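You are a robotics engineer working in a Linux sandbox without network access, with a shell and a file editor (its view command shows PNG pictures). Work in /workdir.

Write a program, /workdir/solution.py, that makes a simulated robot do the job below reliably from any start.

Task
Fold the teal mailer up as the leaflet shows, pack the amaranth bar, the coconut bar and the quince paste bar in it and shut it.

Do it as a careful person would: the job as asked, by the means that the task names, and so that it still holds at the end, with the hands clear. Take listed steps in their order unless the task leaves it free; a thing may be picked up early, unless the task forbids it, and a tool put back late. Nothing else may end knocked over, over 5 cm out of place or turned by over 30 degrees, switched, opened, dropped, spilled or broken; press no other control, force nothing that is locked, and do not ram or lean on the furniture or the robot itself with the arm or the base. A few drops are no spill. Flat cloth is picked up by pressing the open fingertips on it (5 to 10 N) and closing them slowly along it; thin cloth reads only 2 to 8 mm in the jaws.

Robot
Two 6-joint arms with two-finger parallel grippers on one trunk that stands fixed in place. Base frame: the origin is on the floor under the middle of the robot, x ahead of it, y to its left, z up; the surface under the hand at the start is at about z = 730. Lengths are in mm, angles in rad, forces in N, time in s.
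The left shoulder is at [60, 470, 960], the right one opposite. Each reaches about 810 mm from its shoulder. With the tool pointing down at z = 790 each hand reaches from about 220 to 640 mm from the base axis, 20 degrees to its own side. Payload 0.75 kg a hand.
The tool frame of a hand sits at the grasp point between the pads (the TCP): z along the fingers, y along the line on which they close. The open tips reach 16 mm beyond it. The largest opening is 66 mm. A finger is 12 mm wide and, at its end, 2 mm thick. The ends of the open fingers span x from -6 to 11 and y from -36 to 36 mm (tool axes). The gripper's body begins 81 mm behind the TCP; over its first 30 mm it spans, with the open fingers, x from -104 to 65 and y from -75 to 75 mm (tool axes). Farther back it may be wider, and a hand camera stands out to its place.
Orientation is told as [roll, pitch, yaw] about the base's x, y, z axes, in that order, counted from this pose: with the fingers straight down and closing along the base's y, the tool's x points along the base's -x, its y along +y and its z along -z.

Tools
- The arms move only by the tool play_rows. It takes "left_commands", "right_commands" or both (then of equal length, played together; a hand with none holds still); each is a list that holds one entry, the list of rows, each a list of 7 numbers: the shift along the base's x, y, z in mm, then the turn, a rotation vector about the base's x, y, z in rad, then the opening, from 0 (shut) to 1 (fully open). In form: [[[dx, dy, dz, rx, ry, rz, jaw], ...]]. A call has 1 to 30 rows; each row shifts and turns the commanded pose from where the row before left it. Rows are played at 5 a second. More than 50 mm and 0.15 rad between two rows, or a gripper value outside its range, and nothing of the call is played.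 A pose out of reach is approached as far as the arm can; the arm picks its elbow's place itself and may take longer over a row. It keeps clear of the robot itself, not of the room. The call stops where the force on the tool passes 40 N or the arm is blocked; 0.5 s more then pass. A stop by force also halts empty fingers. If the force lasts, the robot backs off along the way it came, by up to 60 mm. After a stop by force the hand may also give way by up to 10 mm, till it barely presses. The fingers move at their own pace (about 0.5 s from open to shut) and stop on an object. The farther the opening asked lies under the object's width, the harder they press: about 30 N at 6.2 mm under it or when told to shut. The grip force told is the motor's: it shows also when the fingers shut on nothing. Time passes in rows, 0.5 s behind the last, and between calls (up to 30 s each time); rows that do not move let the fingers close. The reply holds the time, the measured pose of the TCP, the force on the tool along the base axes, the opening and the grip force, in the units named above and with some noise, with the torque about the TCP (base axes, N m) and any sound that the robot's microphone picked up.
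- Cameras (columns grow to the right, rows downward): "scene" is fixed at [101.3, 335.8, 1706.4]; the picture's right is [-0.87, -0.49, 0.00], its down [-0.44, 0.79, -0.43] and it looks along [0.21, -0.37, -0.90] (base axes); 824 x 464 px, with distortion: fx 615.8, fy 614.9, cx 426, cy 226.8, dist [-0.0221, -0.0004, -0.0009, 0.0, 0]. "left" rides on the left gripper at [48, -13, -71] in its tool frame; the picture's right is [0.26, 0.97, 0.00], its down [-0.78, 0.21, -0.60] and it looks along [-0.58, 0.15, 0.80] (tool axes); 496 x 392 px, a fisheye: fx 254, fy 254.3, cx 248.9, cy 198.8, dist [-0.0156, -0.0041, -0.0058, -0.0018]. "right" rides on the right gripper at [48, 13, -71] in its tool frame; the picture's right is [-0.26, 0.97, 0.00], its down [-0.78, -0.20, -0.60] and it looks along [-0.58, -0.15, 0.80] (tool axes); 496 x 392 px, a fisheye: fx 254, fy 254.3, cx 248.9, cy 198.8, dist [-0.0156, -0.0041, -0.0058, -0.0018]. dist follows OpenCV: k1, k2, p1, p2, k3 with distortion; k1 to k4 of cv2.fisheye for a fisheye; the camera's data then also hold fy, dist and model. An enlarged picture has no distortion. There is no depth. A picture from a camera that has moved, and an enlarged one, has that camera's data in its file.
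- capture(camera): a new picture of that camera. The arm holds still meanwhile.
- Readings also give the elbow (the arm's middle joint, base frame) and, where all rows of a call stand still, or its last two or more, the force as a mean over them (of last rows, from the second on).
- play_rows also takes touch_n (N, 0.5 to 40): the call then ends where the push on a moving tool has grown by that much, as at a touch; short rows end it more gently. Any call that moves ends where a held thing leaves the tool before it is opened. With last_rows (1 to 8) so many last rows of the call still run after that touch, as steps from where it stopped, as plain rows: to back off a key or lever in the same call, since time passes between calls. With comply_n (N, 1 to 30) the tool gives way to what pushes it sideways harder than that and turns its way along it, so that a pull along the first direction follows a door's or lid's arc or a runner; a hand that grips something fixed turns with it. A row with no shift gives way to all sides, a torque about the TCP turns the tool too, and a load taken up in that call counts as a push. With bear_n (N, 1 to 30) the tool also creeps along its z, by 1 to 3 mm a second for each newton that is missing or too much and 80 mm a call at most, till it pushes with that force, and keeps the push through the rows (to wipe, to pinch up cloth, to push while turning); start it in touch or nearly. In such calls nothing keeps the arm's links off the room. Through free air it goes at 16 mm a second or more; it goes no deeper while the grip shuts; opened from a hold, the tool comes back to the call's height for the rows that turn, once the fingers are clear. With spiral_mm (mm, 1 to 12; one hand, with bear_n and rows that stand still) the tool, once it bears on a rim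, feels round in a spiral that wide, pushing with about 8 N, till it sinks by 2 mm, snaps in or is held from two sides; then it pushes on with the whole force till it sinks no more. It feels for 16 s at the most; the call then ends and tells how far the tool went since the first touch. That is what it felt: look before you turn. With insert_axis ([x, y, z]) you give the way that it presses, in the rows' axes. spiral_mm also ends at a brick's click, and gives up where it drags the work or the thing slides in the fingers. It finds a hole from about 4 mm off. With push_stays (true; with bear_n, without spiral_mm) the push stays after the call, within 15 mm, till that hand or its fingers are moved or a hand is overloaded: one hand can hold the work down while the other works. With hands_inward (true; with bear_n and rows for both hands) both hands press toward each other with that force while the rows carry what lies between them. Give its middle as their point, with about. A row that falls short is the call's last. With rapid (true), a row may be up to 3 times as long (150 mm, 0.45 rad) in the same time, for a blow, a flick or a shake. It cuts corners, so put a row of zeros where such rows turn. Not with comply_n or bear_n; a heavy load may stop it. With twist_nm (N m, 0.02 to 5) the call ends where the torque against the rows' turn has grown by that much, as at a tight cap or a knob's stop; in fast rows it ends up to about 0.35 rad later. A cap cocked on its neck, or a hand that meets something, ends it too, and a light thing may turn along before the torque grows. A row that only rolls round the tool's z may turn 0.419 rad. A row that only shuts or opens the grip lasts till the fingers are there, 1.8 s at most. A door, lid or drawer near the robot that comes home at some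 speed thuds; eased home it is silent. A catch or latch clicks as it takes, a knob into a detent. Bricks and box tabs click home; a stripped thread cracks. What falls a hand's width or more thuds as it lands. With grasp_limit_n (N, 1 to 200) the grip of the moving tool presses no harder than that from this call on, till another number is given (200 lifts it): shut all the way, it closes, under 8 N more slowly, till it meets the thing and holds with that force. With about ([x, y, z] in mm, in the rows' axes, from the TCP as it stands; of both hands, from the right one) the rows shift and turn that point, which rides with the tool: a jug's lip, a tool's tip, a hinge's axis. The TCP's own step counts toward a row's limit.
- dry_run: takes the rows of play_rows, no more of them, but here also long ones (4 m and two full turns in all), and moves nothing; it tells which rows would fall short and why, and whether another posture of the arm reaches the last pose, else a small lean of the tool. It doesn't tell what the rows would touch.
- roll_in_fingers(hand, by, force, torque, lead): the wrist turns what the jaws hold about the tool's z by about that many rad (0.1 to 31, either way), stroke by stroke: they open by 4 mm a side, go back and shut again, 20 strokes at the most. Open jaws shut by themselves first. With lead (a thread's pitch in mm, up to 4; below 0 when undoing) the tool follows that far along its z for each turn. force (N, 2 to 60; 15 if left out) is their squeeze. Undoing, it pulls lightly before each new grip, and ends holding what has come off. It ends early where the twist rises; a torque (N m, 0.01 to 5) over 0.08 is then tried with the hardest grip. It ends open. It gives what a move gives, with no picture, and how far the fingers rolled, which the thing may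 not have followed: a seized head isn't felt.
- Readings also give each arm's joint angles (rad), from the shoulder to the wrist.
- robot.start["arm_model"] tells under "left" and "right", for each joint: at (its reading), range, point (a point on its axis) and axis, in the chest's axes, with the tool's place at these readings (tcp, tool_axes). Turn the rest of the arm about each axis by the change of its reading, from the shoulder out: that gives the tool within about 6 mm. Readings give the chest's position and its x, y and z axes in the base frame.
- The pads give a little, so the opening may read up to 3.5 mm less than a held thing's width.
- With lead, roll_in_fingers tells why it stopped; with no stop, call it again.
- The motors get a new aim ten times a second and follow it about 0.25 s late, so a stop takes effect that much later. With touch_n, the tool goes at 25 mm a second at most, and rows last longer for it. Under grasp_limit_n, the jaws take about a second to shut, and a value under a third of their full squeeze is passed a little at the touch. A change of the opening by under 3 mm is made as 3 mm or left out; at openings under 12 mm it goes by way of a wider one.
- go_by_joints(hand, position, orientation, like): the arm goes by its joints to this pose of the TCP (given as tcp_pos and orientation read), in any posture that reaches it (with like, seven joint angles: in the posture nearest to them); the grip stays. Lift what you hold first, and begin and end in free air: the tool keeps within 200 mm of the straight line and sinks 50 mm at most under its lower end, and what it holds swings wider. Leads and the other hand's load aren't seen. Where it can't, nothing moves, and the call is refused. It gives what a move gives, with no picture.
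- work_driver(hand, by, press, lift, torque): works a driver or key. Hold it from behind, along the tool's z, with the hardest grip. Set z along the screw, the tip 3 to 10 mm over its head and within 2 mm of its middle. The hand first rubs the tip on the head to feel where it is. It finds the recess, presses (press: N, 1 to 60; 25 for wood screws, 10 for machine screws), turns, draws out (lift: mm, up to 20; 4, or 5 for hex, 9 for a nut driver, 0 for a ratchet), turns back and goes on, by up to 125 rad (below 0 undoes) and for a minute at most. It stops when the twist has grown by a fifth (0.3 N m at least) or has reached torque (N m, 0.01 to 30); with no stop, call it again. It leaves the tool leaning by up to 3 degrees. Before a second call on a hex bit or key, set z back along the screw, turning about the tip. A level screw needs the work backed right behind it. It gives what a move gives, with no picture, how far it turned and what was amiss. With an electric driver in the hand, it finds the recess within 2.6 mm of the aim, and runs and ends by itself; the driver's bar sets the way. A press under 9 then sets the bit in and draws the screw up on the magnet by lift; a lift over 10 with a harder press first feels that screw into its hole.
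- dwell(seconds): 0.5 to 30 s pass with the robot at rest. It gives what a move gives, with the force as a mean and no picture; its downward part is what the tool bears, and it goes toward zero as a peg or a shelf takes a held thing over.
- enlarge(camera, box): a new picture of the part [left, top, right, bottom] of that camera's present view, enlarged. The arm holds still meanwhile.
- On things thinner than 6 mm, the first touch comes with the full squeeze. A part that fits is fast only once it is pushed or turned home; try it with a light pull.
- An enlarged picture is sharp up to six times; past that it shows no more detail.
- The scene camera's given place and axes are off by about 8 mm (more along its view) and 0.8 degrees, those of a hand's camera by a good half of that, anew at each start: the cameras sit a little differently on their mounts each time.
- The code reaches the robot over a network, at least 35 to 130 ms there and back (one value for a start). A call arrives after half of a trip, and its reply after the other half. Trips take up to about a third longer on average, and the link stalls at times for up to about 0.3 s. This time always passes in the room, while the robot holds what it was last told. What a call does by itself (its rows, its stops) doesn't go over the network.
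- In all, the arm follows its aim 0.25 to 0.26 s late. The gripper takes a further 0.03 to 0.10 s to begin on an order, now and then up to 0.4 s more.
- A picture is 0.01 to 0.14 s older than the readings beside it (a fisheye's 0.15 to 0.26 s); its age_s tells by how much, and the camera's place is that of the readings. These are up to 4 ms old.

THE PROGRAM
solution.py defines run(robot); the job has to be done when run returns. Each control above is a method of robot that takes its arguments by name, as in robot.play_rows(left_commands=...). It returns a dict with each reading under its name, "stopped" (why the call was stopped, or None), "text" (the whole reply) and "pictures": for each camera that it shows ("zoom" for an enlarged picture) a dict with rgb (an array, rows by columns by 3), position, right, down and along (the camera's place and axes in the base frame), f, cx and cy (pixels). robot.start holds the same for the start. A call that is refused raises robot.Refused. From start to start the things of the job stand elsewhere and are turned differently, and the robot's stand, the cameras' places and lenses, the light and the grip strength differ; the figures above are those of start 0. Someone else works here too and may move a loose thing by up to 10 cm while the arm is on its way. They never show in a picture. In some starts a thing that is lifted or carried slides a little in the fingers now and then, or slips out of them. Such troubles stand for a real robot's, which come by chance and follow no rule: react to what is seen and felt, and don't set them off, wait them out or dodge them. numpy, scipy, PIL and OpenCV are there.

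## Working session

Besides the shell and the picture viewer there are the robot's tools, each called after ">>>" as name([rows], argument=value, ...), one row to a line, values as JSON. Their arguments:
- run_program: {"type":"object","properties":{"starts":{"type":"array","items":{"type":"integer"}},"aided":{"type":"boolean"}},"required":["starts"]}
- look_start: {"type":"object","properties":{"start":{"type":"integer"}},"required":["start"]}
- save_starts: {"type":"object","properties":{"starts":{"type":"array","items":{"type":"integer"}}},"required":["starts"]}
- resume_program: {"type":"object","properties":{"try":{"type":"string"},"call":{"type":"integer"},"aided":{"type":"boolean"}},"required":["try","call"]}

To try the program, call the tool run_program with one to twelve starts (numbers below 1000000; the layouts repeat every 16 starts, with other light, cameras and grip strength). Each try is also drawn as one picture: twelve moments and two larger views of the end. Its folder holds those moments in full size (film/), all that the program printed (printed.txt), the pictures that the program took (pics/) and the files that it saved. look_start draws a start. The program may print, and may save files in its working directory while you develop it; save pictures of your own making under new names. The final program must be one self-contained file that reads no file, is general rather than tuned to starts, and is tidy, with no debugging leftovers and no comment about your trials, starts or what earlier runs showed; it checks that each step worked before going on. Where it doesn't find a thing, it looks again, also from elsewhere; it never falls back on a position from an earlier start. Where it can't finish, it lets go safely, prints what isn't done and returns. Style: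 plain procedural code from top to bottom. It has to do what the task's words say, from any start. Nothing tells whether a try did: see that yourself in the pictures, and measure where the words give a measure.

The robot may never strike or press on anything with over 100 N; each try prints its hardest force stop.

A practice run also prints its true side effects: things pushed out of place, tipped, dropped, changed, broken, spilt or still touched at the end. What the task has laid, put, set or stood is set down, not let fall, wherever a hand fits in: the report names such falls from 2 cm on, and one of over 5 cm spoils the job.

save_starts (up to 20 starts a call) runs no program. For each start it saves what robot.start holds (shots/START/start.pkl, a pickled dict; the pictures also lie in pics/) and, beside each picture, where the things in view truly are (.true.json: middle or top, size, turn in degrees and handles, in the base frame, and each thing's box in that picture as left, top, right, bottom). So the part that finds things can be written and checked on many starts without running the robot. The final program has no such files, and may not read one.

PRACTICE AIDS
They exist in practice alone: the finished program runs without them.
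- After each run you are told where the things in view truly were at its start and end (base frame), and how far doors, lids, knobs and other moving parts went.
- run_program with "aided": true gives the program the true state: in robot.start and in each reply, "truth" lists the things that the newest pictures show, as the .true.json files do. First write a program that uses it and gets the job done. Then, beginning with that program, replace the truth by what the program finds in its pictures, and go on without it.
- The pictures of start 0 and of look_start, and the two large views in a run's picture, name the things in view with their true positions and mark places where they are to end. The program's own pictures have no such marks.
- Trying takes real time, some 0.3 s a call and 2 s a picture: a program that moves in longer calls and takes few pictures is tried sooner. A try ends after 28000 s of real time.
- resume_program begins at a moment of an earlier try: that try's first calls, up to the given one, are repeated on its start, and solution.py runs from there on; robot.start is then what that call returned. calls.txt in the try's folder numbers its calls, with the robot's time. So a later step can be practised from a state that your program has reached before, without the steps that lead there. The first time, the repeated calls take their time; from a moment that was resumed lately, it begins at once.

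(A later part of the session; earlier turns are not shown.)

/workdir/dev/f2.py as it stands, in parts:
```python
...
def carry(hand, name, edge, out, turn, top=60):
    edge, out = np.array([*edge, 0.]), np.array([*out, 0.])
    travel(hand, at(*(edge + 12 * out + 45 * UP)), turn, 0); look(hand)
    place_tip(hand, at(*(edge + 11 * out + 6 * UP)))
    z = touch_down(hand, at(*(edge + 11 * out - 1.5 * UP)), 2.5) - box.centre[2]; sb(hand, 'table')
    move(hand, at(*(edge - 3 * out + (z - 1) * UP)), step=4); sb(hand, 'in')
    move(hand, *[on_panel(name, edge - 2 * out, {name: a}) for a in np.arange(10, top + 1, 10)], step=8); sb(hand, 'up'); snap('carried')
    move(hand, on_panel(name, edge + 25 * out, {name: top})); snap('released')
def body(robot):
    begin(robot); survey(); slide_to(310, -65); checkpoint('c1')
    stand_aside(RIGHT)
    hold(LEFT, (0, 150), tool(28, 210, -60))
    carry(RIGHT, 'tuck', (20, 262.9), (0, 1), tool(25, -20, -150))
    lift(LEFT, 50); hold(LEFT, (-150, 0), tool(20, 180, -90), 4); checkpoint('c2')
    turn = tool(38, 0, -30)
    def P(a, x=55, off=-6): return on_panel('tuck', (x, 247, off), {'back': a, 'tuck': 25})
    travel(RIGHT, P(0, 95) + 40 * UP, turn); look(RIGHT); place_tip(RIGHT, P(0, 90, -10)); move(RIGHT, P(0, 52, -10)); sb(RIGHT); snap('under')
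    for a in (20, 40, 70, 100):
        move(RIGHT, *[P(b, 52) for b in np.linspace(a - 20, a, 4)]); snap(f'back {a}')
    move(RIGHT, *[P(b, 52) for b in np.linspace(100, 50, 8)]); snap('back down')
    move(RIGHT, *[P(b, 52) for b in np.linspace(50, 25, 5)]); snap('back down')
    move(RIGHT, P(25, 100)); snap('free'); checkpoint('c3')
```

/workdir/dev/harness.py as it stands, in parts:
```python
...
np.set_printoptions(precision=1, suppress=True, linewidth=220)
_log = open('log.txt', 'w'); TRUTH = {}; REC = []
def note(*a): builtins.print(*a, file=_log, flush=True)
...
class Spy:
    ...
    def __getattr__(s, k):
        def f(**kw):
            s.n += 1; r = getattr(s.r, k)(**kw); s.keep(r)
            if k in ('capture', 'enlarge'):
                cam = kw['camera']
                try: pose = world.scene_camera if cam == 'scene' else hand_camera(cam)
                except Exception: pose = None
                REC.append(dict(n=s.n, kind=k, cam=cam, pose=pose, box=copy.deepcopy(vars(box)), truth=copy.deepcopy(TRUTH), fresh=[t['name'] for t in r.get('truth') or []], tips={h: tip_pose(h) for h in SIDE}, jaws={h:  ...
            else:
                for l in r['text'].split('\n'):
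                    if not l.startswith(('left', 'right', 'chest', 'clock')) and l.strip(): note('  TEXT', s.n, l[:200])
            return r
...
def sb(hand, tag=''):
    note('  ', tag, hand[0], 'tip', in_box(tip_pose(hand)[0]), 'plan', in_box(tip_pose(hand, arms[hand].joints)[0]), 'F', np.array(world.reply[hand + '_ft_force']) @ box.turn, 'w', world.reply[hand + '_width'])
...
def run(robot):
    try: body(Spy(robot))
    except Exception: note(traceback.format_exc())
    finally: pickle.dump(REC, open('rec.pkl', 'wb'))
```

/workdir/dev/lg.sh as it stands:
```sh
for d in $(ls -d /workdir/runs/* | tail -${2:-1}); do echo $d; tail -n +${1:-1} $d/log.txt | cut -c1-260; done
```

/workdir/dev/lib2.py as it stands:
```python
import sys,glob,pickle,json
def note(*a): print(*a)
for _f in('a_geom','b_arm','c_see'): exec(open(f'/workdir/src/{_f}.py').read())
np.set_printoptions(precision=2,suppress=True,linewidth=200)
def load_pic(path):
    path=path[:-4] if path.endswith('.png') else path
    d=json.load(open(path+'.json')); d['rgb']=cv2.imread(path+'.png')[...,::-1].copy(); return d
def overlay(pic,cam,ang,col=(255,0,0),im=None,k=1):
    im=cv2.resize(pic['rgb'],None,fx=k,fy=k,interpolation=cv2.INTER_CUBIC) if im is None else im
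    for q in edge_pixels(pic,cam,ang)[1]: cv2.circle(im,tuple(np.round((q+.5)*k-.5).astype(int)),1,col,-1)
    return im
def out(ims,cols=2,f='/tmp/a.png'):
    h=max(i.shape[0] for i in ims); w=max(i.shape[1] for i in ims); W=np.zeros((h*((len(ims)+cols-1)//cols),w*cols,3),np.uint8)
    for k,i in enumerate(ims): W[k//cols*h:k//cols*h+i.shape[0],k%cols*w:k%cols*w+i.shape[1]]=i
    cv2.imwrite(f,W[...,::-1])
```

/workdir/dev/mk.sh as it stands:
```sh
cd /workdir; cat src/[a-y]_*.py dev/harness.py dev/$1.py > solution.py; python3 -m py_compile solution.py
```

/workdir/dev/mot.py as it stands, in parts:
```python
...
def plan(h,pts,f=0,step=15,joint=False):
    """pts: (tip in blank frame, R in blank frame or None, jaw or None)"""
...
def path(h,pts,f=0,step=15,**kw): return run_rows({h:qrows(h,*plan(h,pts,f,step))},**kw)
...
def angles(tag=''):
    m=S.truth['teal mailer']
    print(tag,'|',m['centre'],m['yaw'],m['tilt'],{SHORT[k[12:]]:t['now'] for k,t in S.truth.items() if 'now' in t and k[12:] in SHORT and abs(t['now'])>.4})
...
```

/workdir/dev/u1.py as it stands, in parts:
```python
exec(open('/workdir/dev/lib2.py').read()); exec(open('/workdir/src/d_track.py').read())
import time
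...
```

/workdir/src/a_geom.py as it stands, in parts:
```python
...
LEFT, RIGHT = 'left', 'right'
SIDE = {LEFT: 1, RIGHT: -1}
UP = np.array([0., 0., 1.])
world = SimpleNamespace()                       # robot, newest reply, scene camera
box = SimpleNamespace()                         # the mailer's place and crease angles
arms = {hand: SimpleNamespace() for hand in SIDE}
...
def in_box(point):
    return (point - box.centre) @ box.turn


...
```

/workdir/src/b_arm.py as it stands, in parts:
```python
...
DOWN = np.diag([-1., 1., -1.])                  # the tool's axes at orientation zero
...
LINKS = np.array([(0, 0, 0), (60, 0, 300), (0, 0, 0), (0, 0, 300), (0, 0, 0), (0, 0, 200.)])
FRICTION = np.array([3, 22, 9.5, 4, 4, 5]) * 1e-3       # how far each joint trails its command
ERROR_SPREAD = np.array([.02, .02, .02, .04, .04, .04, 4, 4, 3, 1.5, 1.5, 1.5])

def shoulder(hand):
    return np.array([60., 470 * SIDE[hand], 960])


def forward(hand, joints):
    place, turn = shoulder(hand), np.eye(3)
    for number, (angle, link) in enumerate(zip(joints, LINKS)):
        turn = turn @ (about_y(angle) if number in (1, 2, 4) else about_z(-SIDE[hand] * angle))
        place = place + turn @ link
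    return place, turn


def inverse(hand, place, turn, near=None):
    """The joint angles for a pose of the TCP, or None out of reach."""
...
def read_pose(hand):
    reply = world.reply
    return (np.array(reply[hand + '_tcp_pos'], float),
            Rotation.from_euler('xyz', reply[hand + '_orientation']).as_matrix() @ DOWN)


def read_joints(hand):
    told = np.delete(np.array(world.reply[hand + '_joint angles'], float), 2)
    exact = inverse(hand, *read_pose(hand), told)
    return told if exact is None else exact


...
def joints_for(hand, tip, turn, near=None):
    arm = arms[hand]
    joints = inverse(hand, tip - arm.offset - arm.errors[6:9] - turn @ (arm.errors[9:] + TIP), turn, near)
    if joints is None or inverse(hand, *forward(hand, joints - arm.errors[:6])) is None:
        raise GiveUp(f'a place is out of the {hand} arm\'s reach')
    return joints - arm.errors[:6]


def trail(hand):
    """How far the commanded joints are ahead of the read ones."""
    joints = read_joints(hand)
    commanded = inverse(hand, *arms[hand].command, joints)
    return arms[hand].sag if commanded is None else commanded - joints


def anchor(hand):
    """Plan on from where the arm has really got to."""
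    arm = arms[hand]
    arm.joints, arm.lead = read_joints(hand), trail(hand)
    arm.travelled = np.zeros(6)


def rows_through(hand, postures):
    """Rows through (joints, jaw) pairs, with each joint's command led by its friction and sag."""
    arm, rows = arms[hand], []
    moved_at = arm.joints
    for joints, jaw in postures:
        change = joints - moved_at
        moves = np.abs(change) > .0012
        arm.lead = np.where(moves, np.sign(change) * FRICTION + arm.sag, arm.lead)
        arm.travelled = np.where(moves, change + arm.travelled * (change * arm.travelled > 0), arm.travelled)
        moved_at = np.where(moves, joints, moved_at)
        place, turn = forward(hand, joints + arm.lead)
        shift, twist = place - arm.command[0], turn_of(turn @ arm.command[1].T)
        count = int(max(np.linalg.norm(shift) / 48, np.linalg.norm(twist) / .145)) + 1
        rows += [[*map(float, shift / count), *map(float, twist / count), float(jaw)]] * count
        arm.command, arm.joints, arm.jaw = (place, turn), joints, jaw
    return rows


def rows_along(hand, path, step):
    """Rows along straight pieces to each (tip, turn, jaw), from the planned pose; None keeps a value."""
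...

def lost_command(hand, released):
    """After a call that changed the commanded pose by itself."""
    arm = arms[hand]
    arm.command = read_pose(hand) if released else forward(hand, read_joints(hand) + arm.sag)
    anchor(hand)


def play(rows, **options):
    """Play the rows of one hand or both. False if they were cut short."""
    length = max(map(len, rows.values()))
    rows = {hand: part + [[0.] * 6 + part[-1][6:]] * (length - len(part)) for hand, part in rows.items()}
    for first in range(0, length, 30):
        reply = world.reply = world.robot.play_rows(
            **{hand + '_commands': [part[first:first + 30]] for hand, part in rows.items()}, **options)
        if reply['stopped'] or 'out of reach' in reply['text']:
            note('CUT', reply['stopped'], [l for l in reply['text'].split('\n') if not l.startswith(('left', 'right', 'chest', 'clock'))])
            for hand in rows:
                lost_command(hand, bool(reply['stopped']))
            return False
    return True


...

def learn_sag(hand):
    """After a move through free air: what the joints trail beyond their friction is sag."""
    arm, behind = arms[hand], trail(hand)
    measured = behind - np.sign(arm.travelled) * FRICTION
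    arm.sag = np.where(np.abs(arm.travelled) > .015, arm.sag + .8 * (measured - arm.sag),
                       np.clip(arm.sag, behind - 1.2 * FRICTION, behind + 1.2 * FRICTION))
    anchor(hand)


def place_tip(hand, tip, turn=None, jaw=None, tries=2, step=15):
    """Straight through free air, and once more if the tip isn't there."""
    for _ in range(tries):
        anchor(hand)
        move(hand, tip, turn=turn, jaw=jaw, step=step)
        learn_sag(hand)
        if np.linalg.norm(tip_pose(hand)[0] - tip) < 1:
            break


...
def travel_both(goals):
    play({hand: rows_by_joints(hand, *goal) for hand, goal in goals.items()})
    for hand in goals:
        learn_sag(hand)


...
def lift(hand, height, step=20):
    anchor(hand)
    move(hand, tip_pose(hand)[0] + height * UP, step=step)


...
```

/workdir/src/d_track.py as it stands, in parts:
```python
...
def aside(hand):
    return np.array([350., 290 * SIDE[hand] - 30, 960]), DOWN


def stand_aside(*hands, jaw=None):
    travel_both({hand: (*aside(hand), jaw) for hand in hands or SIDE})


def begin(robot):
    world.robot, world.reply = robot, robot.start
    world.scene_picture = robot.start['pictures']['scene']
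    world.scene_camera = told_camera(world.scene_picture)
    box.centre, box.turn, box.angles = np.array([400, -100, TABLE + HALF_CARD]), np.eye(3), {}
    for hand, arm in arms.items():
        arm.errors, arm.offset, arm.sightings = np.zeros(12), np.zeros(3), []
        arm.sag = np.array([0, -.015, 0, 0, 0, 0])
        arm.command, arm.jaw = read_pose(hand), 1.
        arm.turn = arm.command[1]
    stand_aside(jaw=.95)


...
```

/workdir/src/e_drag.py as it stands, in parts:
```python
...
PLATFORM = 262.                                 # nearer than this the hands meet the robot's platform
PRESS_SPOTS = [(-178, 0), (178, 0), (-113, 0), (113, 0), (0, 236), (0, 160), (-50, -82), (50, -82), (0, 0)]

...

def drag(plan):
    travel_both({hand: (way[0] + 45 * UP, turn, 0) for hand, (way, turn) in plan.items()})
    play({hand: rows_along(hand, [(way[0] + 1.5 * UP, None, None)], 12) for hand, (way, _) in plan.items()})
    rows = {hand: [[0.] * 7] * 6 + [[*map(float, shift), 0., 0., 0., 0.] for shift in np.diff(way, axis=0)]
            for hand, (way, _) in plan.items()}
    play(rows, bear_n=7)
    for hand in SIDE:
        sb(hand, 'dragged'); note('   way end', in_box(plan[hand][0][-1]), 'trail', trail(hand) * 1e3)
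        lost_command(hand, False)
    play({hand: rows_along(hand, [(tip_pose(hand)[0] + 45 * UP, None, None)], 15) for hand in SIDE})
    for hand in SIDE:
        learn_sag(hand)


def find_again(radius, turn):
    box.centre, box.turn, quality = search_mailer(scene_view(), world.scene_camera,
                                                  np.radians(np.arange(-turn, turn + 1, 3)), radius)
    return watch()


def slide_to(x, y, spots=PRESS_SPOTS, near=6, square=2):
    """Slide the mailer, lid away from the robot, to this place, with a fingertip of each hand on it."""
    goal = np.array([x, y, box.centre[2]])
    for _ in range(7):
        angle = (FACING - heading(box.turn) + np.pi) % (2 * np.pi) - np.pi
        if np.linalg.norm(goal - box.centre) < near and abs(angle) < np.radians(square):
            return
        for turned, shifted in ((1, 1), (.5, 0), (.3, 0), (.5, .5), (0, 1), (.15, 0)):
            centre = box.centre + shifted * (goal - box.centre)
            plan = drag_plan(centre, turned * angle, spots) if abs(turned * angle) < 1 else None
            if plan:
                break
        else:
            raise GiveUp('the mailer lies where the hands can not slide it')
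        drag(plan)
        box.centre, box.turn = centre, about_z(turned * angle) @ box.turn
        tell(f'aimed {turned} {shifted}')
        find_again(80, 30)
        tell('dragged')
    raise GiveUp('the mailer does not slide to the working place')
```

```bash
cd /workdir; cat > dev/u2.py <<'E'
exec(open('/workdir/dev/lib2.py').read())
import os
for run in sorted(glob.glob('/workdir/runs/0*')):
    if not os.path.exists(run+'/log.pkl'): continue
    L=pickle.load(open(run+'/log.pkl','rb'))
    for h in SIDE:
        prev=None; rows=[]
        for cmd,r in L:
            world.reply=r; q=read_joints(h); qc=inverse(h,*cmd[h],q); z=read_pose(h)[0][2]
            if qc is None: continue
            if prev is not None and z>765 and np.abs(qc-q).max()<.08 and np.abs(q-prev).max()>.01:
                w=forward(h,q)[0]; rows.append(np.r_[(q-prev)*1e3,(qc-q)*1e3,np.linalg.norm((w-shoulder(h))[:2])])
            prev=q
        if len(rows)>4:
            R=np.array(rows); s=''
            for j in range(6):
                p=R[R[:,j]>25,6+j]; m=R[R[:,j]<-25,6+j]
                s+=f' | {np.median(p) if len(p) else np.nan:4.0f}±{p.std() if len(p) else 0:2.0f} {np.median(m) if len(m) else np.nan:4.0f}±{m.std() if len(m) else 0:2.0f}'
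            print(run[-12:],h[0],len(R),s)
            if run.endswith('013_start3') or run.endswith('008_start8'):
                for r in R[np.argsort(R[:,1])]: print('      ',r.round().astype(int))
E
python3 dev/u2.py | head -120
```

```text
s/011_start3 l 5  |    4± 2   -7± 0 |   19±18  -40± 0 |    2± 4   -7± 0 |    6±13   -5± 0 |   -1± 4   -8±20 |   16± 9  -10± 2
s/011_start3 r 5  |    4± 0   -0± 0 |   -1± 1  -37± 2 |    2± 2  -13± 2 |    6± 1   -5± 3 |   16± 0   -8± 3 |    8± 1   -3± 3
s/012_start3 l 5  |    3± 0   -6± 2 |   -1± 7  -37± 0 |    5± 2  -25±12 |    7± 1   -8± 0 |    2± 0   -4±10 |    6± 3   -8± 0
s/012_start3 r 7  |    3± 2   -5± 2 |    1± 2  -37± 8 |    3± 1  -15± 3 |    9± 3    1± 1 |    3± 4   -6± 3 |   -2± 0   -5± 2
s/013_start3 l 17  |    4± 1   -3± 2 |    1± 1  -41± 4 |    3± 4  -18± 4 |   10± 5    0± 4 |    2± 5   -8± 2 |    4± 2  -12± 5
       [-213 -697  655  125  442 -770   -8  -41   11    7    3  -11  397]
       [  96 -314  667   60 -436  207    4  -45   11    2  -12    4  458]
       [ -64 -154  373  200 -199 -265   -3  -40    1   16   -6  -17  460]
       [ -55 -107  312  194 -192 -252   -3  -38    1   11   -5  -13  461]
       [   2 -106  -20  -59  125   84    3  -50  -15   -4    6    6  571]
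       [-10 -71  49  -1  32  -4  -1 -45   7  -6  -3   7 476]
       [ -43  -61  239  164 -160 -212   -4  -42    4   19   -8  -22  461]
       [ -36  -42  189  147 -133 -193   -3  -39    2   11   -8   -8  461]
       [  9 -34 -31 -67  53  81  11 -37 -23   8  -8  -1 472]
       [ 17  -3 -71 -46  50  65   6  11 -13   3  -5   0 491]
       [  45   18 -139 -627  151 1910    2   -6  -14   -2    4    5  634]
       [   51    25   228   260  -492 -1212     2    -6     3     9    -9   -10   630]
       [  51   26 -230 -235  173  295    5   -1  -17   -4    2    6  503]
       [  58   49 -284 -258  207  326    5    1  -18    0    2    3  514]
       [  70   91 -358 -295  245  369    5    1  -21    2    0    4  527]
       [  77  141 -421 -303  251  388    5    1  -24    0    7    6  541]
       [ 205  500 -100  307 -656  -19    3   -1  -15    7  -11   -7  522]
s/013_start3 r 7  |    4± 1   -2± 1 |   -2± 1  -41± 2 |    4± 0  -13± 2 |    6± 2   -3± 4 |    3± 4   -4± 5 |    8± 5   -2± 2
       [-175 -406   23  -94  807 -595   -1  -37    3   -3    9   -1  317]
       [   3 -152  -24 -149  149  184    4  -41  -10    3    0    1  421]
       [  72  -55  -45 -845 -169 2241    3  -41  -16   -8    1   12  461]
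       [   20   124   156   604  -286 -1568     3    -4     4     5    -6    -2   446]
       [ 158  135 -135  167   45 1368    6   -3  -13    7    3    8  457]
       [  71  343 -135  310 -370 -102    4   -1  -11    6  -13   -2  427]
       [ -61  526  -12  532 -595 -476   -3    0  -13   10   -2   -6  413]
s/014_start3 l 18  |    5± 2   -3± 2 |   -2± 2  -42±19 |    3± 3  -16± 6 |    4± 1    0± 3 |   -1± 5   -7± 4 |    7± 5   -6± 5
s/015_start3 l 6  |    4± 0   -5± 0 |   -5± 2  -47± 5 |    4± 6   -8± 2 |    6± 7   -4± 2 |    0± 3   -9± 5 |    9± 1   -2± 7
s/015_start3 r 8  |    2± 1   -1± 2 |    0± 2  -38± 1 |    4± 3  -13± 1 |   12± 6   -5± 2 |    7± 5   -7± 3 |    8± 3   -7±11
```

```bash
cd /workdir; python3 - <<'E'
import re
p='src/b_arm.py'; s=open(p).read()
s=s.replace("""FRICTION = np.array([3, 22, 9.5, 4, 4, 5]) * 1e-3       # how far each joint trails its command
""","""LEADS = np.array([[4, 0, 4, 6, 3, 6], [-3, -41, -15, -3, -7, -5]]) * 1e-3   # how far rising and falling joints trail
""")
s=s.replace("return arms[hand].sag if commanded is None","return arms[hand].lead if commanded is None")
s=s.replace("arm.lead = np.where(moves, np.sign(change) * FRICTION + arm.sag, arm.lead)","arm.lead = np.where(moves, np.where(change > 0, *arm.leads), arm.lead)")
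a=s.index("def lost_command"); b=s.index("def play(")
s=s[:a]+'''def resync(hand):
    """In free air, after a call that changed the commanded pose by itself: command it outright."""
    arm, joints = arms[hand], read_joints(hand)
    arm.command = forward(hand, joints + arm.leads.mean(0))
    world.reply = world.robot.go_by_joints(
        hand=hand, position=arm.command[0].tolist(), like=np.insert(joints, 2, 0).tolist(),
        orientation=Rotation.from_matrix(arm.command[1] @ DOWN).as_euler('xyz').tolist())
    anchor(hand)


'''+s[b:]
s=s.replace("""                lost_command(hand, bool(reply['stopped']))
""","""                arms[hand].command = read_pose(hand)
                anchor(hand)
""")
a=s.index("def learn_sag"); b=s.index("def place_tip")
s=s[:a]+'''def learn_leads(hand):
    """After a move through free air: how far each joint has trailed in the direction that it went."""
    arm, behind = arms[hand], trail(hand)
    LEADLOG.append((hand, arm.joints, arm.travelled, behind, arm.leads.copy()))
    rising = arm.travelled > 0
    miss = np.clip(behind - np.where(rising, *arm.leads), -.012, .012) * (np.abs(arm.travelled) > .015)
    arm.leads = arm.leads + miss * np.where([rising, ~rising], .7, .3)
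    anchor(hand)


'''+s[b:]
s=s.replace('learn_sag','learn_leads')
open(p,'w').write(s)
p='src/d_track.py'; s=open(p).read()
s=s.replace("arm.sag = np.array([0, -.015, 0, 0, 0, 0])","arm.leads, arm.lead = LEADS, LEADS.mean(0)")
open(p,'w').write(s)
p='src/e_drag.py'; s=open(p).read()
a=s.index("def drag(plan)"); b=s.index("def find_again")
s=s[:a]+'''def drag(plan):
    travel_both({hand: (way[0] + 45 * UP, turn, 0) for hand, (way, turn) in plan.items()})
    play({hand: rows_along(hand, [(way[0] + 1.5 * UP, None, None)], 12) for hand, (way, _) in plan.items()})
    rows = {}
    for hand, (way, _) in plan.items():
        last = way[-1] - way[-2]
        slack = last * min(TRAILING, 3 * np.linalg.norm(way[-1] - way[0])) / (np.linalg.norm(last) + 1e-6)
        shifts = [np.zeros(3)] * 5 + list(np.diff(way, axis=0)) + [slack / 2] * 2 + [np.zeros(3)]
        rows[hand] = [[*map(float, shift), 0., 0., 0., 0.] for shift in shifts]
    play(rows, bear_n=6)
    for hand in SIDE:
        sb(hand, 'dragged'); note('   way end', in_box(plan[hand][0][-1]))
    play({hand: [[*map(float, 12 * UP - np.array(part[-2][:3]) * .5), 0., 0., 0., 0.]] * 5 for hand, part in rows.items()})
    for hand in SIDE:
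        resync(hand)


'''+s[b:]
s=s.replace("PRESS_SPOTS =","TRAILING = 12.                                  # how far a dragging fingertip stays behind its command\nPRESS_SPOTS =").replace("near=6, square=2","near=8, square=3")
open(p,'w').write(s)
p='dev/harness.py'; s=open(p).read()
s=s.replace("REC = []","REC = []; LEADLOG = []").replace("finally: pickle.dump(REC, open('rec.pkl', 'wb'))","finally: pickle.dump(REC, open('rec.pkl', 'wb')); pickle.dump(LEADLOG, open('lead.pkl', 'wb'))").replace("('left', 'right', 'chest', 'clock')) and","('left', 'right', 'chest', 'clock', 'stops so')) and")
open(p,'w').write(s)
p='dev/f2.py'; s=open(p).read()
s=s.replace("(z - 1) * UP)), step=4); sb(hand, 'in')","(z - 3) * UP)), step=4); sb(hand, 'in')").replace("edge - 3 * out","edge - 5 * out").replace("edge - 2 * out","edge - 4 * out").replace("1.5 * UP)), 2.5)","1.5 * UP)), 3.5)")
s=s.replace("    lift(LEFT, 50); hold","    if box.angles['tuck'] < 12: return\n    lift(LEFT, 50); hold")
open(p,'w').write(s)
E
sh dev/mk.sh f2
```

```text
(no output)
```

>>> run_program(starts=[6,15], aided=true)

```text
start 6: the program ran to its end; ended at 68 s after 47 calls; force stops 0; side effects: gift box lid is still touched; picture: runs/018_start6/film.png
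truly, at the start (base frame, mm): teal mailer middle [335.0, -59.0, 731.0], turned -71.0 degrees; amaranth bar middle [461.0, 186.0, 738.0], turned 88.0 degrees; teal mailer inside top [339.0, -57.0, 733.0], turned -71.0 degrees; coconut bar middle [308.0, 216.0, 738.0], turned -100.0 degrees; quince paste bar middle [589.0, 168.0, 738.0], turned 136.0 degrees; teal mailer right outer wall middle [372.0, -166.0, 731.0], turned to -0.0 degrees (shut 90.0, open 0.0); teal mailer front wall middle [259.0, -85.0, 731.0], turned to 0.0 degrees (shut 90.0, open 0.0); teal mailer right front ear middle [294.0, -181.0, 731.0], turned to -0.0 degrees (shut 90.0, open 0.0); teal mailer right wall top middle [383.0, -197.0, 731.0], turned to -0.0 degrees (shut 90.0, open 0.0); teal mailer back wall middle [412.0, -32.0, 731.0], turned to -0.0 degrees (shut 90.0, open 0.0); teal mailer right back ear middle [444.0, -130.0, 731.0], turned to 0.0 degrees (shut 90.0, open 0.0); teal mailer right inner wall middle [393.0, -227.0, 731.0], turned to -0.0 degrees (shut 90.0, open 0.0); teal mailer left outer wall middle [299.0, 48.0, 731.0], turned to -0.0 degrees (shut 90.0, open 0.0); teal mailer left front ear middle [227.0, 12.0, 731.0], turned to -0.0 degrees (shut 90.0, open 0.0); teal mailer left back ear middle [377.0, 64.0, 731.0], turned to 0.0 degrees (shut 90.0, open 0.0); teal mailer lid middle [487.0, -6.0, 731.0], turned to -0.0 degrees (shut 90.0, open 0.0)
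truly, at the end (base frame, mm): teal mailer middle [307.0, -64.0, 732.0], turned -90.0 degrees; amaranth bar middle [461.0, 186.0, 738.0], turned 88.0 degrees; teal mailer inside top [311.0, -64.0, 733.0], turned -90.0 degrees; coconut bar middle [308.0, 216.0, 738.0], turned -100.0 degrees; quince paste bar middle [589.0, 168.0, 738.0], turned 136.0 degrees; teal mailer lid middle [468.0, -64.0, 731.0], turned to 0.0 degrees (shut 90.0, open 0.0); teal mailer back wall middle [388.0, -64.0, 731.0], turned to -0.0 degrees (shut 90.0, open 0.0); teal mailer tuck flap middle [543.0, -65.0, 731.0], turned to 0.0 degrees (shut 90.0, open 0.0); teal mailer left lid wing middle [468.0, 29.0, 731.0], turned to 0.0 degrees (shut 90.0, open 0.0); teal mailer right lid wing middle [467.0, -158.0, 731.0], turned to 0.0 degrees (shut 90.0, open 0.0); teal mailer left back ear middle [387.0, 38.0, 732.0], turned to 0.0 degrees (shut 90.0, open 0.0); teal mailer right back ear middle [386.0, -167.0, 732.0], turned to 0.0 degrees (shut 90.0, open 0.0); teal mailer left outer wall middle [308.0, 49.0, 732.0], turned to 0.0 degrees (shut 90.0, open 0.0); teal mailer right outer wall middle [307.0, -177.0, 732.0], turned to 0.0 degrees (shut 90.0, open 0.0); teal mailer left wall top middle [308.0, 82.0, 732.0], turned to -0.0 degrees (shut 90.0, open 0.0); teal mailer right wall top middle [307.0, -210.0, 732.0], turned to -0.0 degrees (shut 90.0, open 0.0)
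truly, parts that move: teal mailer right outer wall turns from 90 (shut) to 0 (open) degrees: -0 at the start, -0 to -0 on the way, 0 at the end; teal mailer front wall turns from 90 (shut) to 0 (open) degrees: 0 at the start, 0 to 0 on the way, 0 at the end; teal mailer right front ear turns from 90 (shut) to 0 (open) degrees: -0 at the start, -0 to -0 on the way, 0 at the end; teal mailer right wall top turns from 90 (shut) to 0 (open) degrees: -0 at the start, -0.1 to -0 on the way, -0 at the end; teal mailer back wall turns from 90 (shut) to 0 (open) degrees: -0 at the start, -0 to -0 on the way, -0 at the end; teal mailer right back ear turns from 90 (shut) to 0 (open) degrees: 0 at the start, 0 to 0 on the way, 0 at the end; teal mailer right inner wall turns from 90 (shut) to 0 (open) degrees: -0 at the start, -0 to 0.1 on the way, 0 at the end; teal mailer left outer wall turns from 90 (shut) to 0 (open) degrees: -0 at the start, -0 to -0 on the way, 0 at the end

start 15: the program ran to its end; ended at 90 s after 63 calls; force stops 3, the hardest at 54 N; side effects: gift box lid is still touched; picture: runs/018_start15/film.png
truly, at the start (base frame, mm): teal mailer middle [295.0, -44.0, 731.0], turned -120.0 degrees; amaranth bar middle [446.0, 205.0, 738.0], turned -85.0 degrees; teal mailer inside top [299.0, -46.0, 733.0], turned -120.0 degrees; coconut bar middle [249.0, 225.0, 738.0], turned -98.0 degrees; quince paste bar middle [563.0, 185.0, 738.0], turned 134.0 degrees; teal mailer front wall middle [225.0, -5.0, 731.0], turned to 0.0 degrees (shut 90.0, open 0.0); teal mailer back wall middle [366.0, -85.0, 731.0], turned to -0.0 degrees (shut 90.0, open 0.0); teal mailer left outer wall middle [351.0, 54.0, 731.0], turned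 to -0.0 degrees (shut 90.0, open 0.0); teal mailer left inner wall middle [383.0, 110.0, 731.0], turned to -0.0 degrees (shut 90.0, open 0.0); teal mailer left front ear middle [277.0, 84.0, 731.0], turned to -0.0 degrees (shut 90.0, open 0.0); teal mailer right outer wall middle [239.0, -143.0, 731.0], turned to -0.0 degrees (shut 90.0, open 0.0); teal mailer left back ear middle [415.0, 5.0, 731.0], turned to 0.0 degrees (shut 90.0, open 0.0); teal mailer right front ear middle [175.0, -94.0, 731.0], turned to -0.0 degrees (shut 90.0, open 0.0); teal mailer left wall top middle [368.0, 82.0, 731.0], turned to -0.0 degrees (shut 90.0, open 0.0); teal mailer right back ear middle [314.0, -173.0, 731.0], turned to 0.0 degrees (shut 90.0, open 0.0); teal mailer right wall top middle [223.0, -171.0, 731.0], turned to -0.0 degrees (shut 90.0, open 0.0)
truly, at the end (base frame, mm): teal mailer middle [307.0, -66.0, 732.0], turned -92.0 degrees; amaranth bar middle [446.0, 205.0, 738.0], turned -85.0 degrees; teal mailer inside top [311.0, -67.0, 733.0], turned -92.0 degrees; coconut bar middle [249.0, 225.0, 738.0], turned -98.0 degrees; quince paste bar middle [563.0, 185.0, 738.0], turned 134.0 degrees; teal mailer lid middle [467.0, -71.0, 731.0], turned to 0.0 degrees (shut 90.0, open 0.0); teal mailer back wall middle [388.0, -69.0, 732.0], turned to -0.0 degrees (shut 90.0, open 0.0); teal mailer tuck flap middle [543.0, -73.0, 731.0], turned to 0.0 degrees (shut 90.0, open 0.0); teal mailer left lid wing middle [470.0, 22.0, 732.0], turned to 0.0 degrees (shut 90.0, open 0.0); teal mailer right lid wing middle [465.0, -164.0, 732.0], turned to 0.0 degrees (shut 90.0, open 0.0); teal mailer left back ear middle [389.0, 34.0, 732.0], turned to 0.0 degrees (shut 90.0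, open 0.0); teal mailer right back ear middle [384.0, -171.0, 732.0], turned to 0.0 degrees (shut 90.0, open 0.0); teal mailer left outer wall middle [310.0, 47.0, 732.0], turned to 0.0 degrees (shut 90.0, open 0.0); mailer leaflet middle [724.0, -13.0, 863.0], turned -91.0 degrees; teal mailer right outer wall middle [304.0, -179.0, 732.0], turned to 0.0 degrees (shut 90.0, open 0.0); teal mailer left wall top middle [311.0, 79.0, 732.0], turned to -0.0 degrees (shut 90.0, open 0.0)
truly, parts that move: teal mailer front wall turns from 90 (shut) to 0 (open) degrees: 0 at the start, 0 to 0 on the way, 0 at the end; teal mailer back wall turns from 90 (shut) to 0 (open) degrees: -0 at the start, -0 to -0 on the way, -0 at the end; teal mailer left outer wall turns from 90 (shut) to 0 (open) degrees: -0 at the start, -0.1 to -0 on the way, 0 at the end; teal mailer left inner wall turns from 90 (shut) to 0 (open) degrees: -0 at the start, -0 to 0.1 on the way, 0 at the end; teal mailer left front ear turns from 90 (shut) to 0 (open) degrees: -0 at the start, -0 to -0 on the way, 0 at the end; teal mailer right outer wall turns from 90 (shut) to 0 (open) degrees: -0 at the start, -0 to -0 on the way, 0 at the end; teal mailer left back ear turns from 90 (shut) to 0 (open) degrees: 0 at the start, 0 to 0 on the way, 0 at the end; teal mailer right front ear turns from 90 (shut) to 0 (open) degrees: -0 at the start, -0 to -0 on the way, 0 at the end
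```

```bash
sh /workdir/dev/lg.sh 10 2
```

```text
/workdir/runs/018_start15
   dragged l tip [-134.5  -64.3    1.5] plan [-178.    -0.     1.5] F [-1.3  9.   7.6] w 0.0
   way end [-143.2  -68.3    0. ]
   dragged r tip [-122.3  226.8    2.2] plan [  0.  236.    1.5] F [10.3 -2.9  6. ] w 0.0
   way end [-108.7  225.3    0. ]
[23 t=39] aimed 1 1 | est [310. -65.] -90.0  | true [297.0, -65.0] -96.0 0 
[25 t=39] dragged | est [297.8 -65.3] -96.3  | true [297.0, -65.0] -96.0 0 
  TEXT 27 stopped in row 4 (right hand): the force on the tool passed its limit at 48 N (the readings are from after the stop); the commanded pose is now the measured one
CUT stopped in row 4 (right hand): the force on the tool passed its limit at 48 N (the readings are from after the stop); the commanded pose is now the measured one ['stops so far: 1, the hardest at 48 N', 'stopped in row 4 (right hand): the force on the tool 
   dragged l tip [-177.4   -7.8    1.1] plan [-180.9   -3.     1.1] F [-0.1  8.5 11.3] w 0.0
   way end [-178.5   -7.4    0. ]
   dragged r tip [178.8  37.2   2.4] plan [183.1  -3.3   2.4] F [ 8.5 -9.3 15. ] w 0.0
   way end [175.3  31.7   0. ]
[31 t=51] aimed 1 1 | est [310. -65.] -90.0  | true [296.0, -66.0] -93.0 0 
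[33 t=51] dragged | est [297.2 -66.3] -93.7  | true [296.0, -66.0] -93.0 0 
  TEXT 35 stopped in row 4 (right hand): the force on the tool passed its limit at 41 N (the readings are from after the stop); the commanded pose is now the measured one
CUT stopped in row 4 (right hand): the force on the tool passed its limit at 41 N (the readings are from after the stop); the commanded pose is now the measured one ['stops so far: 2, the hardest at 48 N', 'stopped in row 4 (right hand): the force on the tool 
   dragged l tip [-183.7    0.4    1.1] plan [-181.8   -3.5    0.9] F [-3.5 -5.7  9.5] w 0.0
   way end [-179.7    1.2    0. ]
   dragged r tip [170.1  37.5   2.3] plan [175.4   2.7   2.6] F [ 7.7 -7.4 14.8] w 0.0
   way end [175.5  24.1   0. ]
[39 t=61] aimed 1 1 | est [310. -65.] -90.0  | true [302.0, -63.0] -92.0 0 
[41 t=61] dragged | est [303.  -63.5] -93.0  | true [302.0, -63.0] -92.0 0 
  TEXT 43 stopped in row 4 (right hand): the force on the tool passed its limit at 54 N (the readings are from after the stop); the commanded pose is now the measured one
CUT stopped in row 4 (right hand): the force on the tool passed its limit at 54 N (the readings are from after the stop); the commanded pose is now the measured one ['stops so far: 3, the hardest at 54 N', 'stopped in row 4 (right hand): the force on the tool 
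   dragged l tip [-175.9   -8.5    1.8] plan [-184.3   -2.6    1. ] F [-0.6  0.4  2. ] w 0.0
   way end [-176.6   -2.4    0. ]
   dragged r tip [181.   21.    2.4] plan [182.3  -5.9   2.3] F [ 2.9 -6.7  8.4] w 0.0
   way end [178.9  16.5   0. ]
[47 t=70] aimed 1 1 | est [310. -65.] -90.0  | true [307.0, -63.0] -91.0 0 
[49 t=70] dragged | est [307.8 -63.8] -91.3  | true [307.0, -63.0] -91.0 0 
CHECKPOINT c1 after call 49 clock 69.8
   hold l tip [  1.5 153.    1.1] plan [ -0.  150.   -3.5] F [-8.1 -5.8  6.9] w 0.0
look right 52 [1.  0.5 1.1] moved [-3.5 -1.1  0.8] offset [0. 0. 0.]
   table r tip [ 19.3 275.4   0.9] plan [ 20.  273.9  -5. ] F [ 6.1 -4.6 20.5] w 0.7
   in r tip [ 23.9 265.4   1.3] plan [ 20.  257.9  -2.1] F [-4.7 11.8  2.4] w 0.0
   up r tip [ 24.7 230.6  27.2] plan [ 20.  234.5  42.3] F [-4.3  6.4 -2.6] w 0.0
[61 t=88] carried (236) | est [307.9 -67.2] -92.2  | true [307.0, -66.0] -92.0 0 
[63 t=90] released (249) | est [307.9 -67.3] -92.2  | true [307.0, -66.0] -92.0 0 
/workdir/runs/018_start6
   dragged l tip [-165.3   35.5    2.4] plan [-178.    -0.     1.5] F [-5.9 -3.9  4.5] w 0.0
   way end [-174.3   28.7    0. ]
   dragged r tip [157.5 -79.8   2.2] plan [178.   -0.    1.5] F [2.8 8.3 8.9] w 0.0
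   way end [162.5 -86.5   0. ]
[23 t=38] aimed 1 1 | est [310. -65.] -90.0  | true [314.0, -61.0] -87.0 0 
[25 t=38] dragged | est [318.3 -63.4] -87.2  | true [314.0, -61.0] -87.0 0 
   dragged l tip [-182.2   -0.1    2.1] plan [-178.     0.     1.5] F [-4.9 -4.8 11.1] w 0.0
   way end [-176.6    0.4    0. ]
   dragged r tip [185.3 -20.3   2.2] plan [178.   -0.    1.5] F [-0.8  8.9 10.3] w 0.0
   way end [178.9 -17.1   0. ]
[31 t=47] aimed 1 1 | est [310. -65.] -90.0  | true [305.0, -61.0] -90.0 0 
[33 t=47] dragged | est [309.3 -63.2] -90.0  | true [305.0, -61.0] -90.0 0 
CHECKPOINT c1 after call 33 clock 47.3
   hold l tip [  1.3 154.2   1.8] plan [ -0.  150.   -3.5] F [-1.3  1.5  8.9] w 0.0
look right 31 [1.2 0.7 1.3] moved [-3.8 -2.2 -0.1] offset [0. 0. 0.]
   table r tip [ 18.5 278.    0.4] plan [ 20.  273.9  -5. ] F [ 5.  -8.9  4.7] w 0.0
   in r tip [ 22.6 265.6   0.8] plan [ 20.  257.9  -2.6] F [-5.7 13.2  1.3] w 0.0
   up r tip [ 20.8 231.1  30.5] plan [ 20.  234.5  42.3] F [-4.6  8.8 -3.9] w 0.0
[45 t=66] carried (269) | est [311.1 -66.2] -90.4  | true [307.0, -64.0] -90.0 0 
[47 t=68] released (291) | est [311.2 -66.1] -90.4  | true [307.0, -64.0] -90.0 0 
```

```bash
cd /workdir; cat > dev/u3.py <<'E'
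exec(open('/workdir/dev/lib2.py').read())
for run in sorted(glob.glob('/workdir/runs/'+sys.argv[1]+'*')):
    L=pickle.load(open(run+'/lead.pkl','rb')); print(run)
    for H in SIDE:
      for h,q,tr,b,le in L:
        if h==H: print(h[0],(q*100).round().astype(int),'trav',(tr*1e3).round().astype(int),'trail',(b*1e3).round().astype(int),'exp',(np.where(tr>0,*le)*1e3).round().astype(int))
E
python3 dev/u3.py 018; cat runs/018_start15/calls.txt | sed -n 18,30p
```

```text
/workdir/runs/018_start15
l [ 62   4 180   0 130  62] trav [ -90  -99  364    0 -278  -90] trail [  1 -15   1  -4  -2   4] exp [ -3 -41   4  -3  -7  -5]
l [ 90  53 138  18  96  82] trav [ 284  518 -426  176 -335  206] trail [  2  19 -30  12   5  -3] exp [  5   4 -16   6  -4   9]
l [ 97  57 161  56  47 -43] trav [   63    48   215   387  -487 -1264] trail [  7  14 -10 -27  -4  20] exp [ 3 12 -1 10  3 -2]
l [ 87  62 141  31  76 129] trav [ -93   53 -205 -284  284 1746] trail [ -9  13 -25  20  15 -17] exp [  0  14 -27  -5   5   4]
l [ 62   4 180   0 130  62] trav [-258 -577  392 -290  555 -690] trail [ -5 -17   4  -6  11  -5] exp [ -6 -28  -7   4  12   3]
l [ 72  55 174  40  65 -19] trav [ 107  534  -61  390 -661 -814] trail [  6  20 -28 -17   2  16] exp [  4  17 -22   2   1  -3]
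l [ 84  44 196  41  52 -11] trav [ -8   0 -19 -16  -6  17] trail [ -3  -3 -12   9  -3  -7] exp [ -4 -20 -27  -7   2  -3]
l [ 86  43 199  41  50  -9] trav [  8 -16  16  36 -56 -24] trail [  4 -35   3   4  -6  -7] exp [  5 -20   2  -2   2   4]
l [ 85  43 198  41  51 -11] trav [-13  -6   1  43 -34 -60] trail [ -4 -36   2   0  -5   1] exp [ -4 -28   3   2  -4  -3]
l [ 87 100  92  19  77 134] trav [   28   574 -1065  -182   216  1398] trail [  1  -2 -23  -3   3   8] exp [  5  15 -18   3   9  -8]
l [ 87 106  91  20  71 133] trav [ -4  47 -11   3 -65   5] trail [ -3  -2 -21  -5  -2   4] exp [ -6   7 -22  -1  -6   1]
r [ 47  -6 192   0 128  47] trav [-623 -611 1100    0 -501 -619] trail [  4 -11  23 -17 -30   4] exp [ -3 -41   4  -3  -7  -5]
r [ 76  31 174  25  85  62] trav [ 297  409 -173  231 -445  159] trail [  7  29 -23  -6 -11  12] exp [  6   4 -11   6 -15   9]
r [ 82  37 195  87  42 -87] trav [   68    86   205   606  -427 -1483] trail [ 14  25  -4 -11 -35   7] exp [  7  12   9  -2 -12   3]
r [ 72  42 176  44  66 102] trav [ -95   58 -205 -430  218 1896] trail [ -5  29 -29   8   9  -9] exp [  4  20 -23  -9  -3  13]
r [ 47  -6 192   0 128  47] trav [-260 -469  152 -427  633 -571] trail [  8  -5  14 -22 -13  14] exp [ -3 -23  -1  -1   6   2]
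r [ 51  71 143  35  80 -42] trav [  51  791 -471  330 -503 -881] trail [ 12  25 -25 -18 -27  15] exp [ 12  30 -23  -8 -20  11]
r [ 67  19 243  67  33 -65] trav [  39 -922 1723  423 -776 -488] trail [  3 -33  12  22 -14 -19] exp [ 12 -16   7 -15 -25  14]
r [ 64  20 241  66  34 -67] trav [  36   -8   68  165  -71 -120] trail [  2 -33   5  15  -4 -12] exp [  5 -24  10  -6 -17   5]
r [ 63  21 239  64  35 -66] trav [ 34 -14  66  79 -61 -43] trail [  5 -35  10  12 -13 -11] exp [  3 -24   7   2  -9  -3]
r [ 47  -6 193   2 126  45] trav [-129 -269 -421 -525  836 1035] trail [ -6 -29 -17  -2  10   3] exp [  2 -24 -24  -2   1   0]
r [ 54 101  90  35  89 142] trav [   59  1068 -1018   339  -362   972] trail [  3  -3 -24   0   4   7] exp [  2  21 -19   9  -9   2]
r [ 53 107  91  37  82 138] trav [ -4  39   8  11 -59 -30] trail [ -3  13  -3   0 -13  -5] exp [-3 13  9  3  0 -6]
r [ 53 107  91  37  82 138] trav [  0   0 -13  -3 -13   1] trail [ -2  -2  -6  -5 -16   7] exp [ -3 -31 -23  -5  -9   6]
/workdir/runs/018_start6
l [ 62   4 180   0 130  62] trav [ -75  -43  307   -2 -277  -75] trail [ -3 -11   2  -4  -5  -1] exp [ -3 -41   4  -3  -7  -5]
l [ 90  59 129  18 100  83] trav [ 280  575 -518  175 -299  210] trail [  2  19 -40   4  15  -1] exp [  4   4 -16   6  -5   7]
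l [ 96  61 153  53  50 -40] trav [   61    39   218   349  -481 -1232] trail [  6   7  -2 -13 -10   9] exp [ 3 12 -1  5  3 -5]
l [ 87  67 132  30  80 131] trav [ -91   53 -209 -243  285 1719] trail [ -9  12 -23  20  12 -15] exp [ -3   8 -24  -7   4   5]
l [ 62   4 180   0 130  62] trav [-256 -623  484 -274  513 -708] trail [ -6 -17   9  -3   5  -7] exp [ -7 -29  -1   1  10   0]
l [ 96  41 203  29  46   0] trav [ 347  384  234  286 -851 -627] trail [  9  22  -8 -23  -8  26] exp [ 3 15  6 -1 -4 -5]
l [ 89  43 199  31  50  -8] trav [ -9  -2  15  -3 -18  11] trail [ -5 -21   3   2  -7  -3] exp [ -4 -19  -2  -5  -7  -2]
l [ 91 100  93   7  76 138] trav [   21   572 -1061  -202   208  1439] trail [  3  -5 -24  -2   8   3] exp [  8  20 -22  -5   5  -2]
l [ 91 106  92   8  70 137] trav [ -4  40  -7  10 -56  -5] trail [ -3  -8  -9   2 -14  -3] exp [ -6  11 -23  -9  -6   5]
r [ 47  -6 192   0 128  47] trav [-444 -405  687    0 -295 -444] trail [  0 -11  16 -10 -16   5] exp [ -3 -41   4  -3  -7  -5]
r [ 72  31 174  26  86  57] trav [ 256  407 -176  246 -428  113] trail [  4  30 -29  -1   1   3] exp [  5   4 -11   6 -13   9]
r [ 78  37 196  88  44 -92] trav [   63    84   203   619  -404 -1500] trail [ 14  18   1 -21 -31  24] exp [ 5 12  9  1 -5  0]
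r [ 69  42 176  46  67  98] trav [ -88   54 -207 -449  207 1921] trail [ -8  25 -29   7  19  -9] exp [  2  16 -22  -9   0   8]
r [ 47  -6 192   0 128  47] trav [-224 -469  151 -442  627 -522] trail [  1 -14  15 -15  -6   0] exp [ -5 -25   1   0   9   5]
r [ 49  41 201  50  58 -56] trav [   20   484   104   482  -714 -1035] trail [ 13  28  -7 -22 -24  20] exp [ 10  25   9  -7 -13   1]
r [ 56  27 227  59  45 -60] trav [-29  21 -38  16   9 -20] trail [ -1  -1 -17 -10   9  10] exp [  0  27 -27 -16  -3  10]
r [ 46  -6 192   3 130  50] trav [-118 -281 -423 -474  833  997] trail [  0 -30 -20  -8  10   9] exp [ -1 -20 -20 -10  -3   2]
r [ 54 105  81  36  97 147] trav [   73  1098 -1099   337  -315   971] trail [  1   1 -27   8  -4   2] exp [ 12  16 -20 -11 -17   7]
r [ 53 111  82  38  91 144] trav [-17  50  -3  35 -52 -37] trail [ -5  -3 -18  10  -7  -5] exp [ -3   7 -25  -2  -9  11]
r [ 53 111  82  38  91 144] trav [ -2 -10   6  12   2 -15] trail [ -4 -44   3   4  11  -7] exp [ -5 -34   2   6  10   2]
18 30.1 s play_rows
19 31.6 s play_rows
20 36.0 s play_rows
21 37.6 s play_rows
22 38.5 s go_by_joints
23 39.4 s go_by_joints
24 39.5 s capture
25 39.7 s enlarge
26 43.2 s play_rows
27 45.0 s play_rows
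28 47.8 s play_rows
29 49.5 s play_rows
30 50.3 s go_by_joints
```

View /workdir/runs/018_start15/film.png

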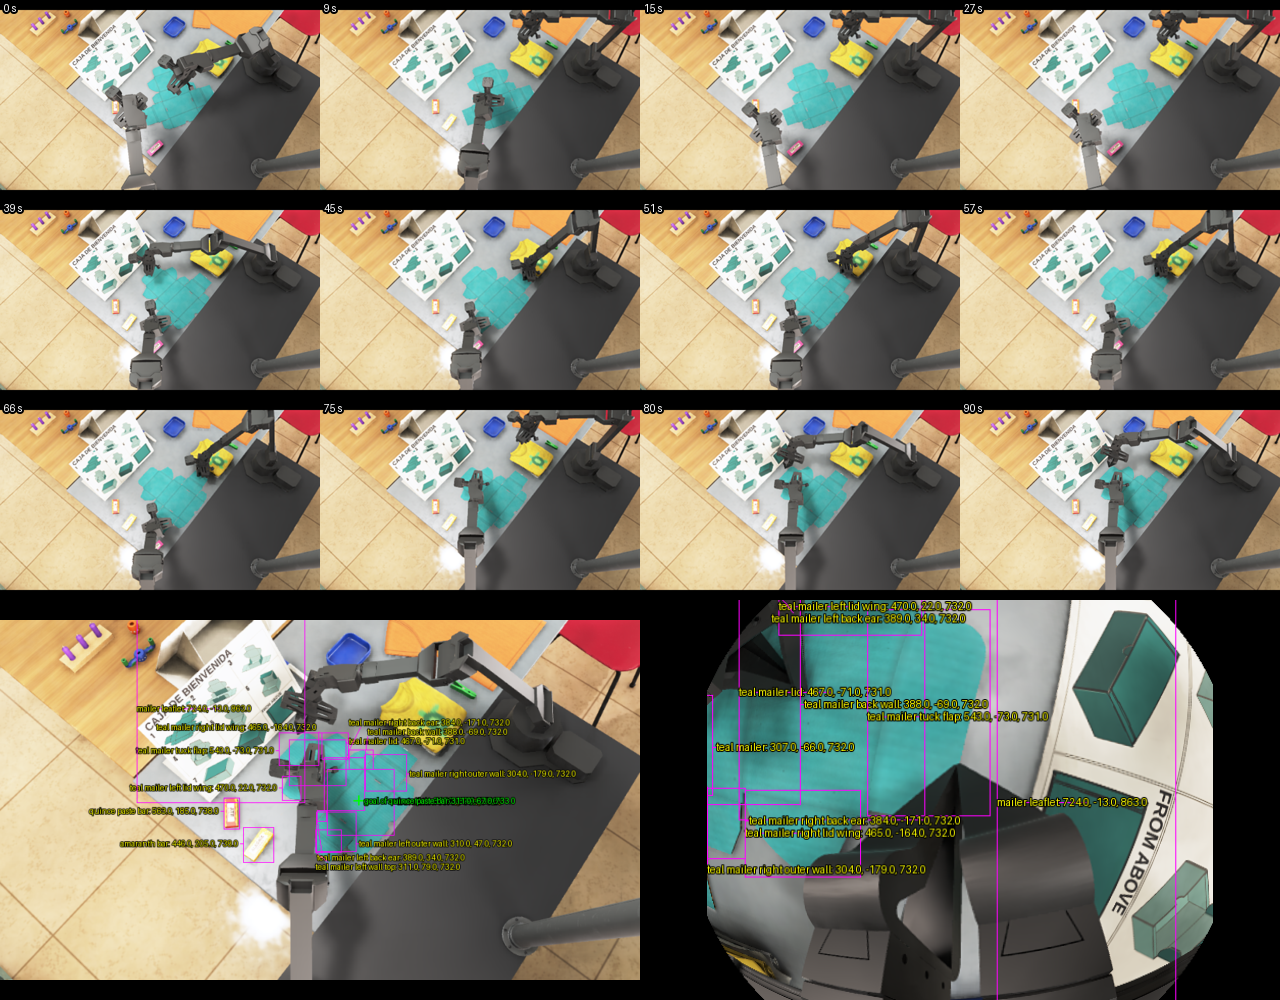

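```bash
cd /workdir; python3 - <<'E'
p='src/b_arm.py'; s=open(p).read()
a=s.index("def resync"); b=s.index("def play(")
s=s[:a]+'''def command_outright(hand, joints):
    """Go to these joint angles; after it the commanded pose is known, whatever it was before."""
    arm = arms[hand]
    arm.command = forward(hand, joints)
    world.reply = world.robot.go_by_joints(
        hand=hand, position=arm.command[0].tolist(), like=np.insert(joints, 2, 0).tolist(),
        orientation=Rotation.from_matrix(arm.command[1] @ DOWN).as_euler('xyz').tolist())
    anchor(hand)


def resync(hand):
    """In free air, after a call that has changed the commanded pose by itself."""
    command_outright(hand, read_joints(hand) + arms[hand].leads.mean(0))


'''+s[b:]
open(p,'w').write(s)
p='src/d_track.py'; s=open(p).read()
s=s.replace("""        arm.command, arm.jaw = read_pose(hand), 1.
        arm.turn = arm.command[1]
    stand_aside(jaw=.95)
""","""        arm.jaw, arm.turn = .95, DOWN
        command_outright(hand, joints_for(hand, *aside(hand)))
""")
open(p,'w').write(s)
E
sh dev/mk.sh f2
```

```text
(no output)
```

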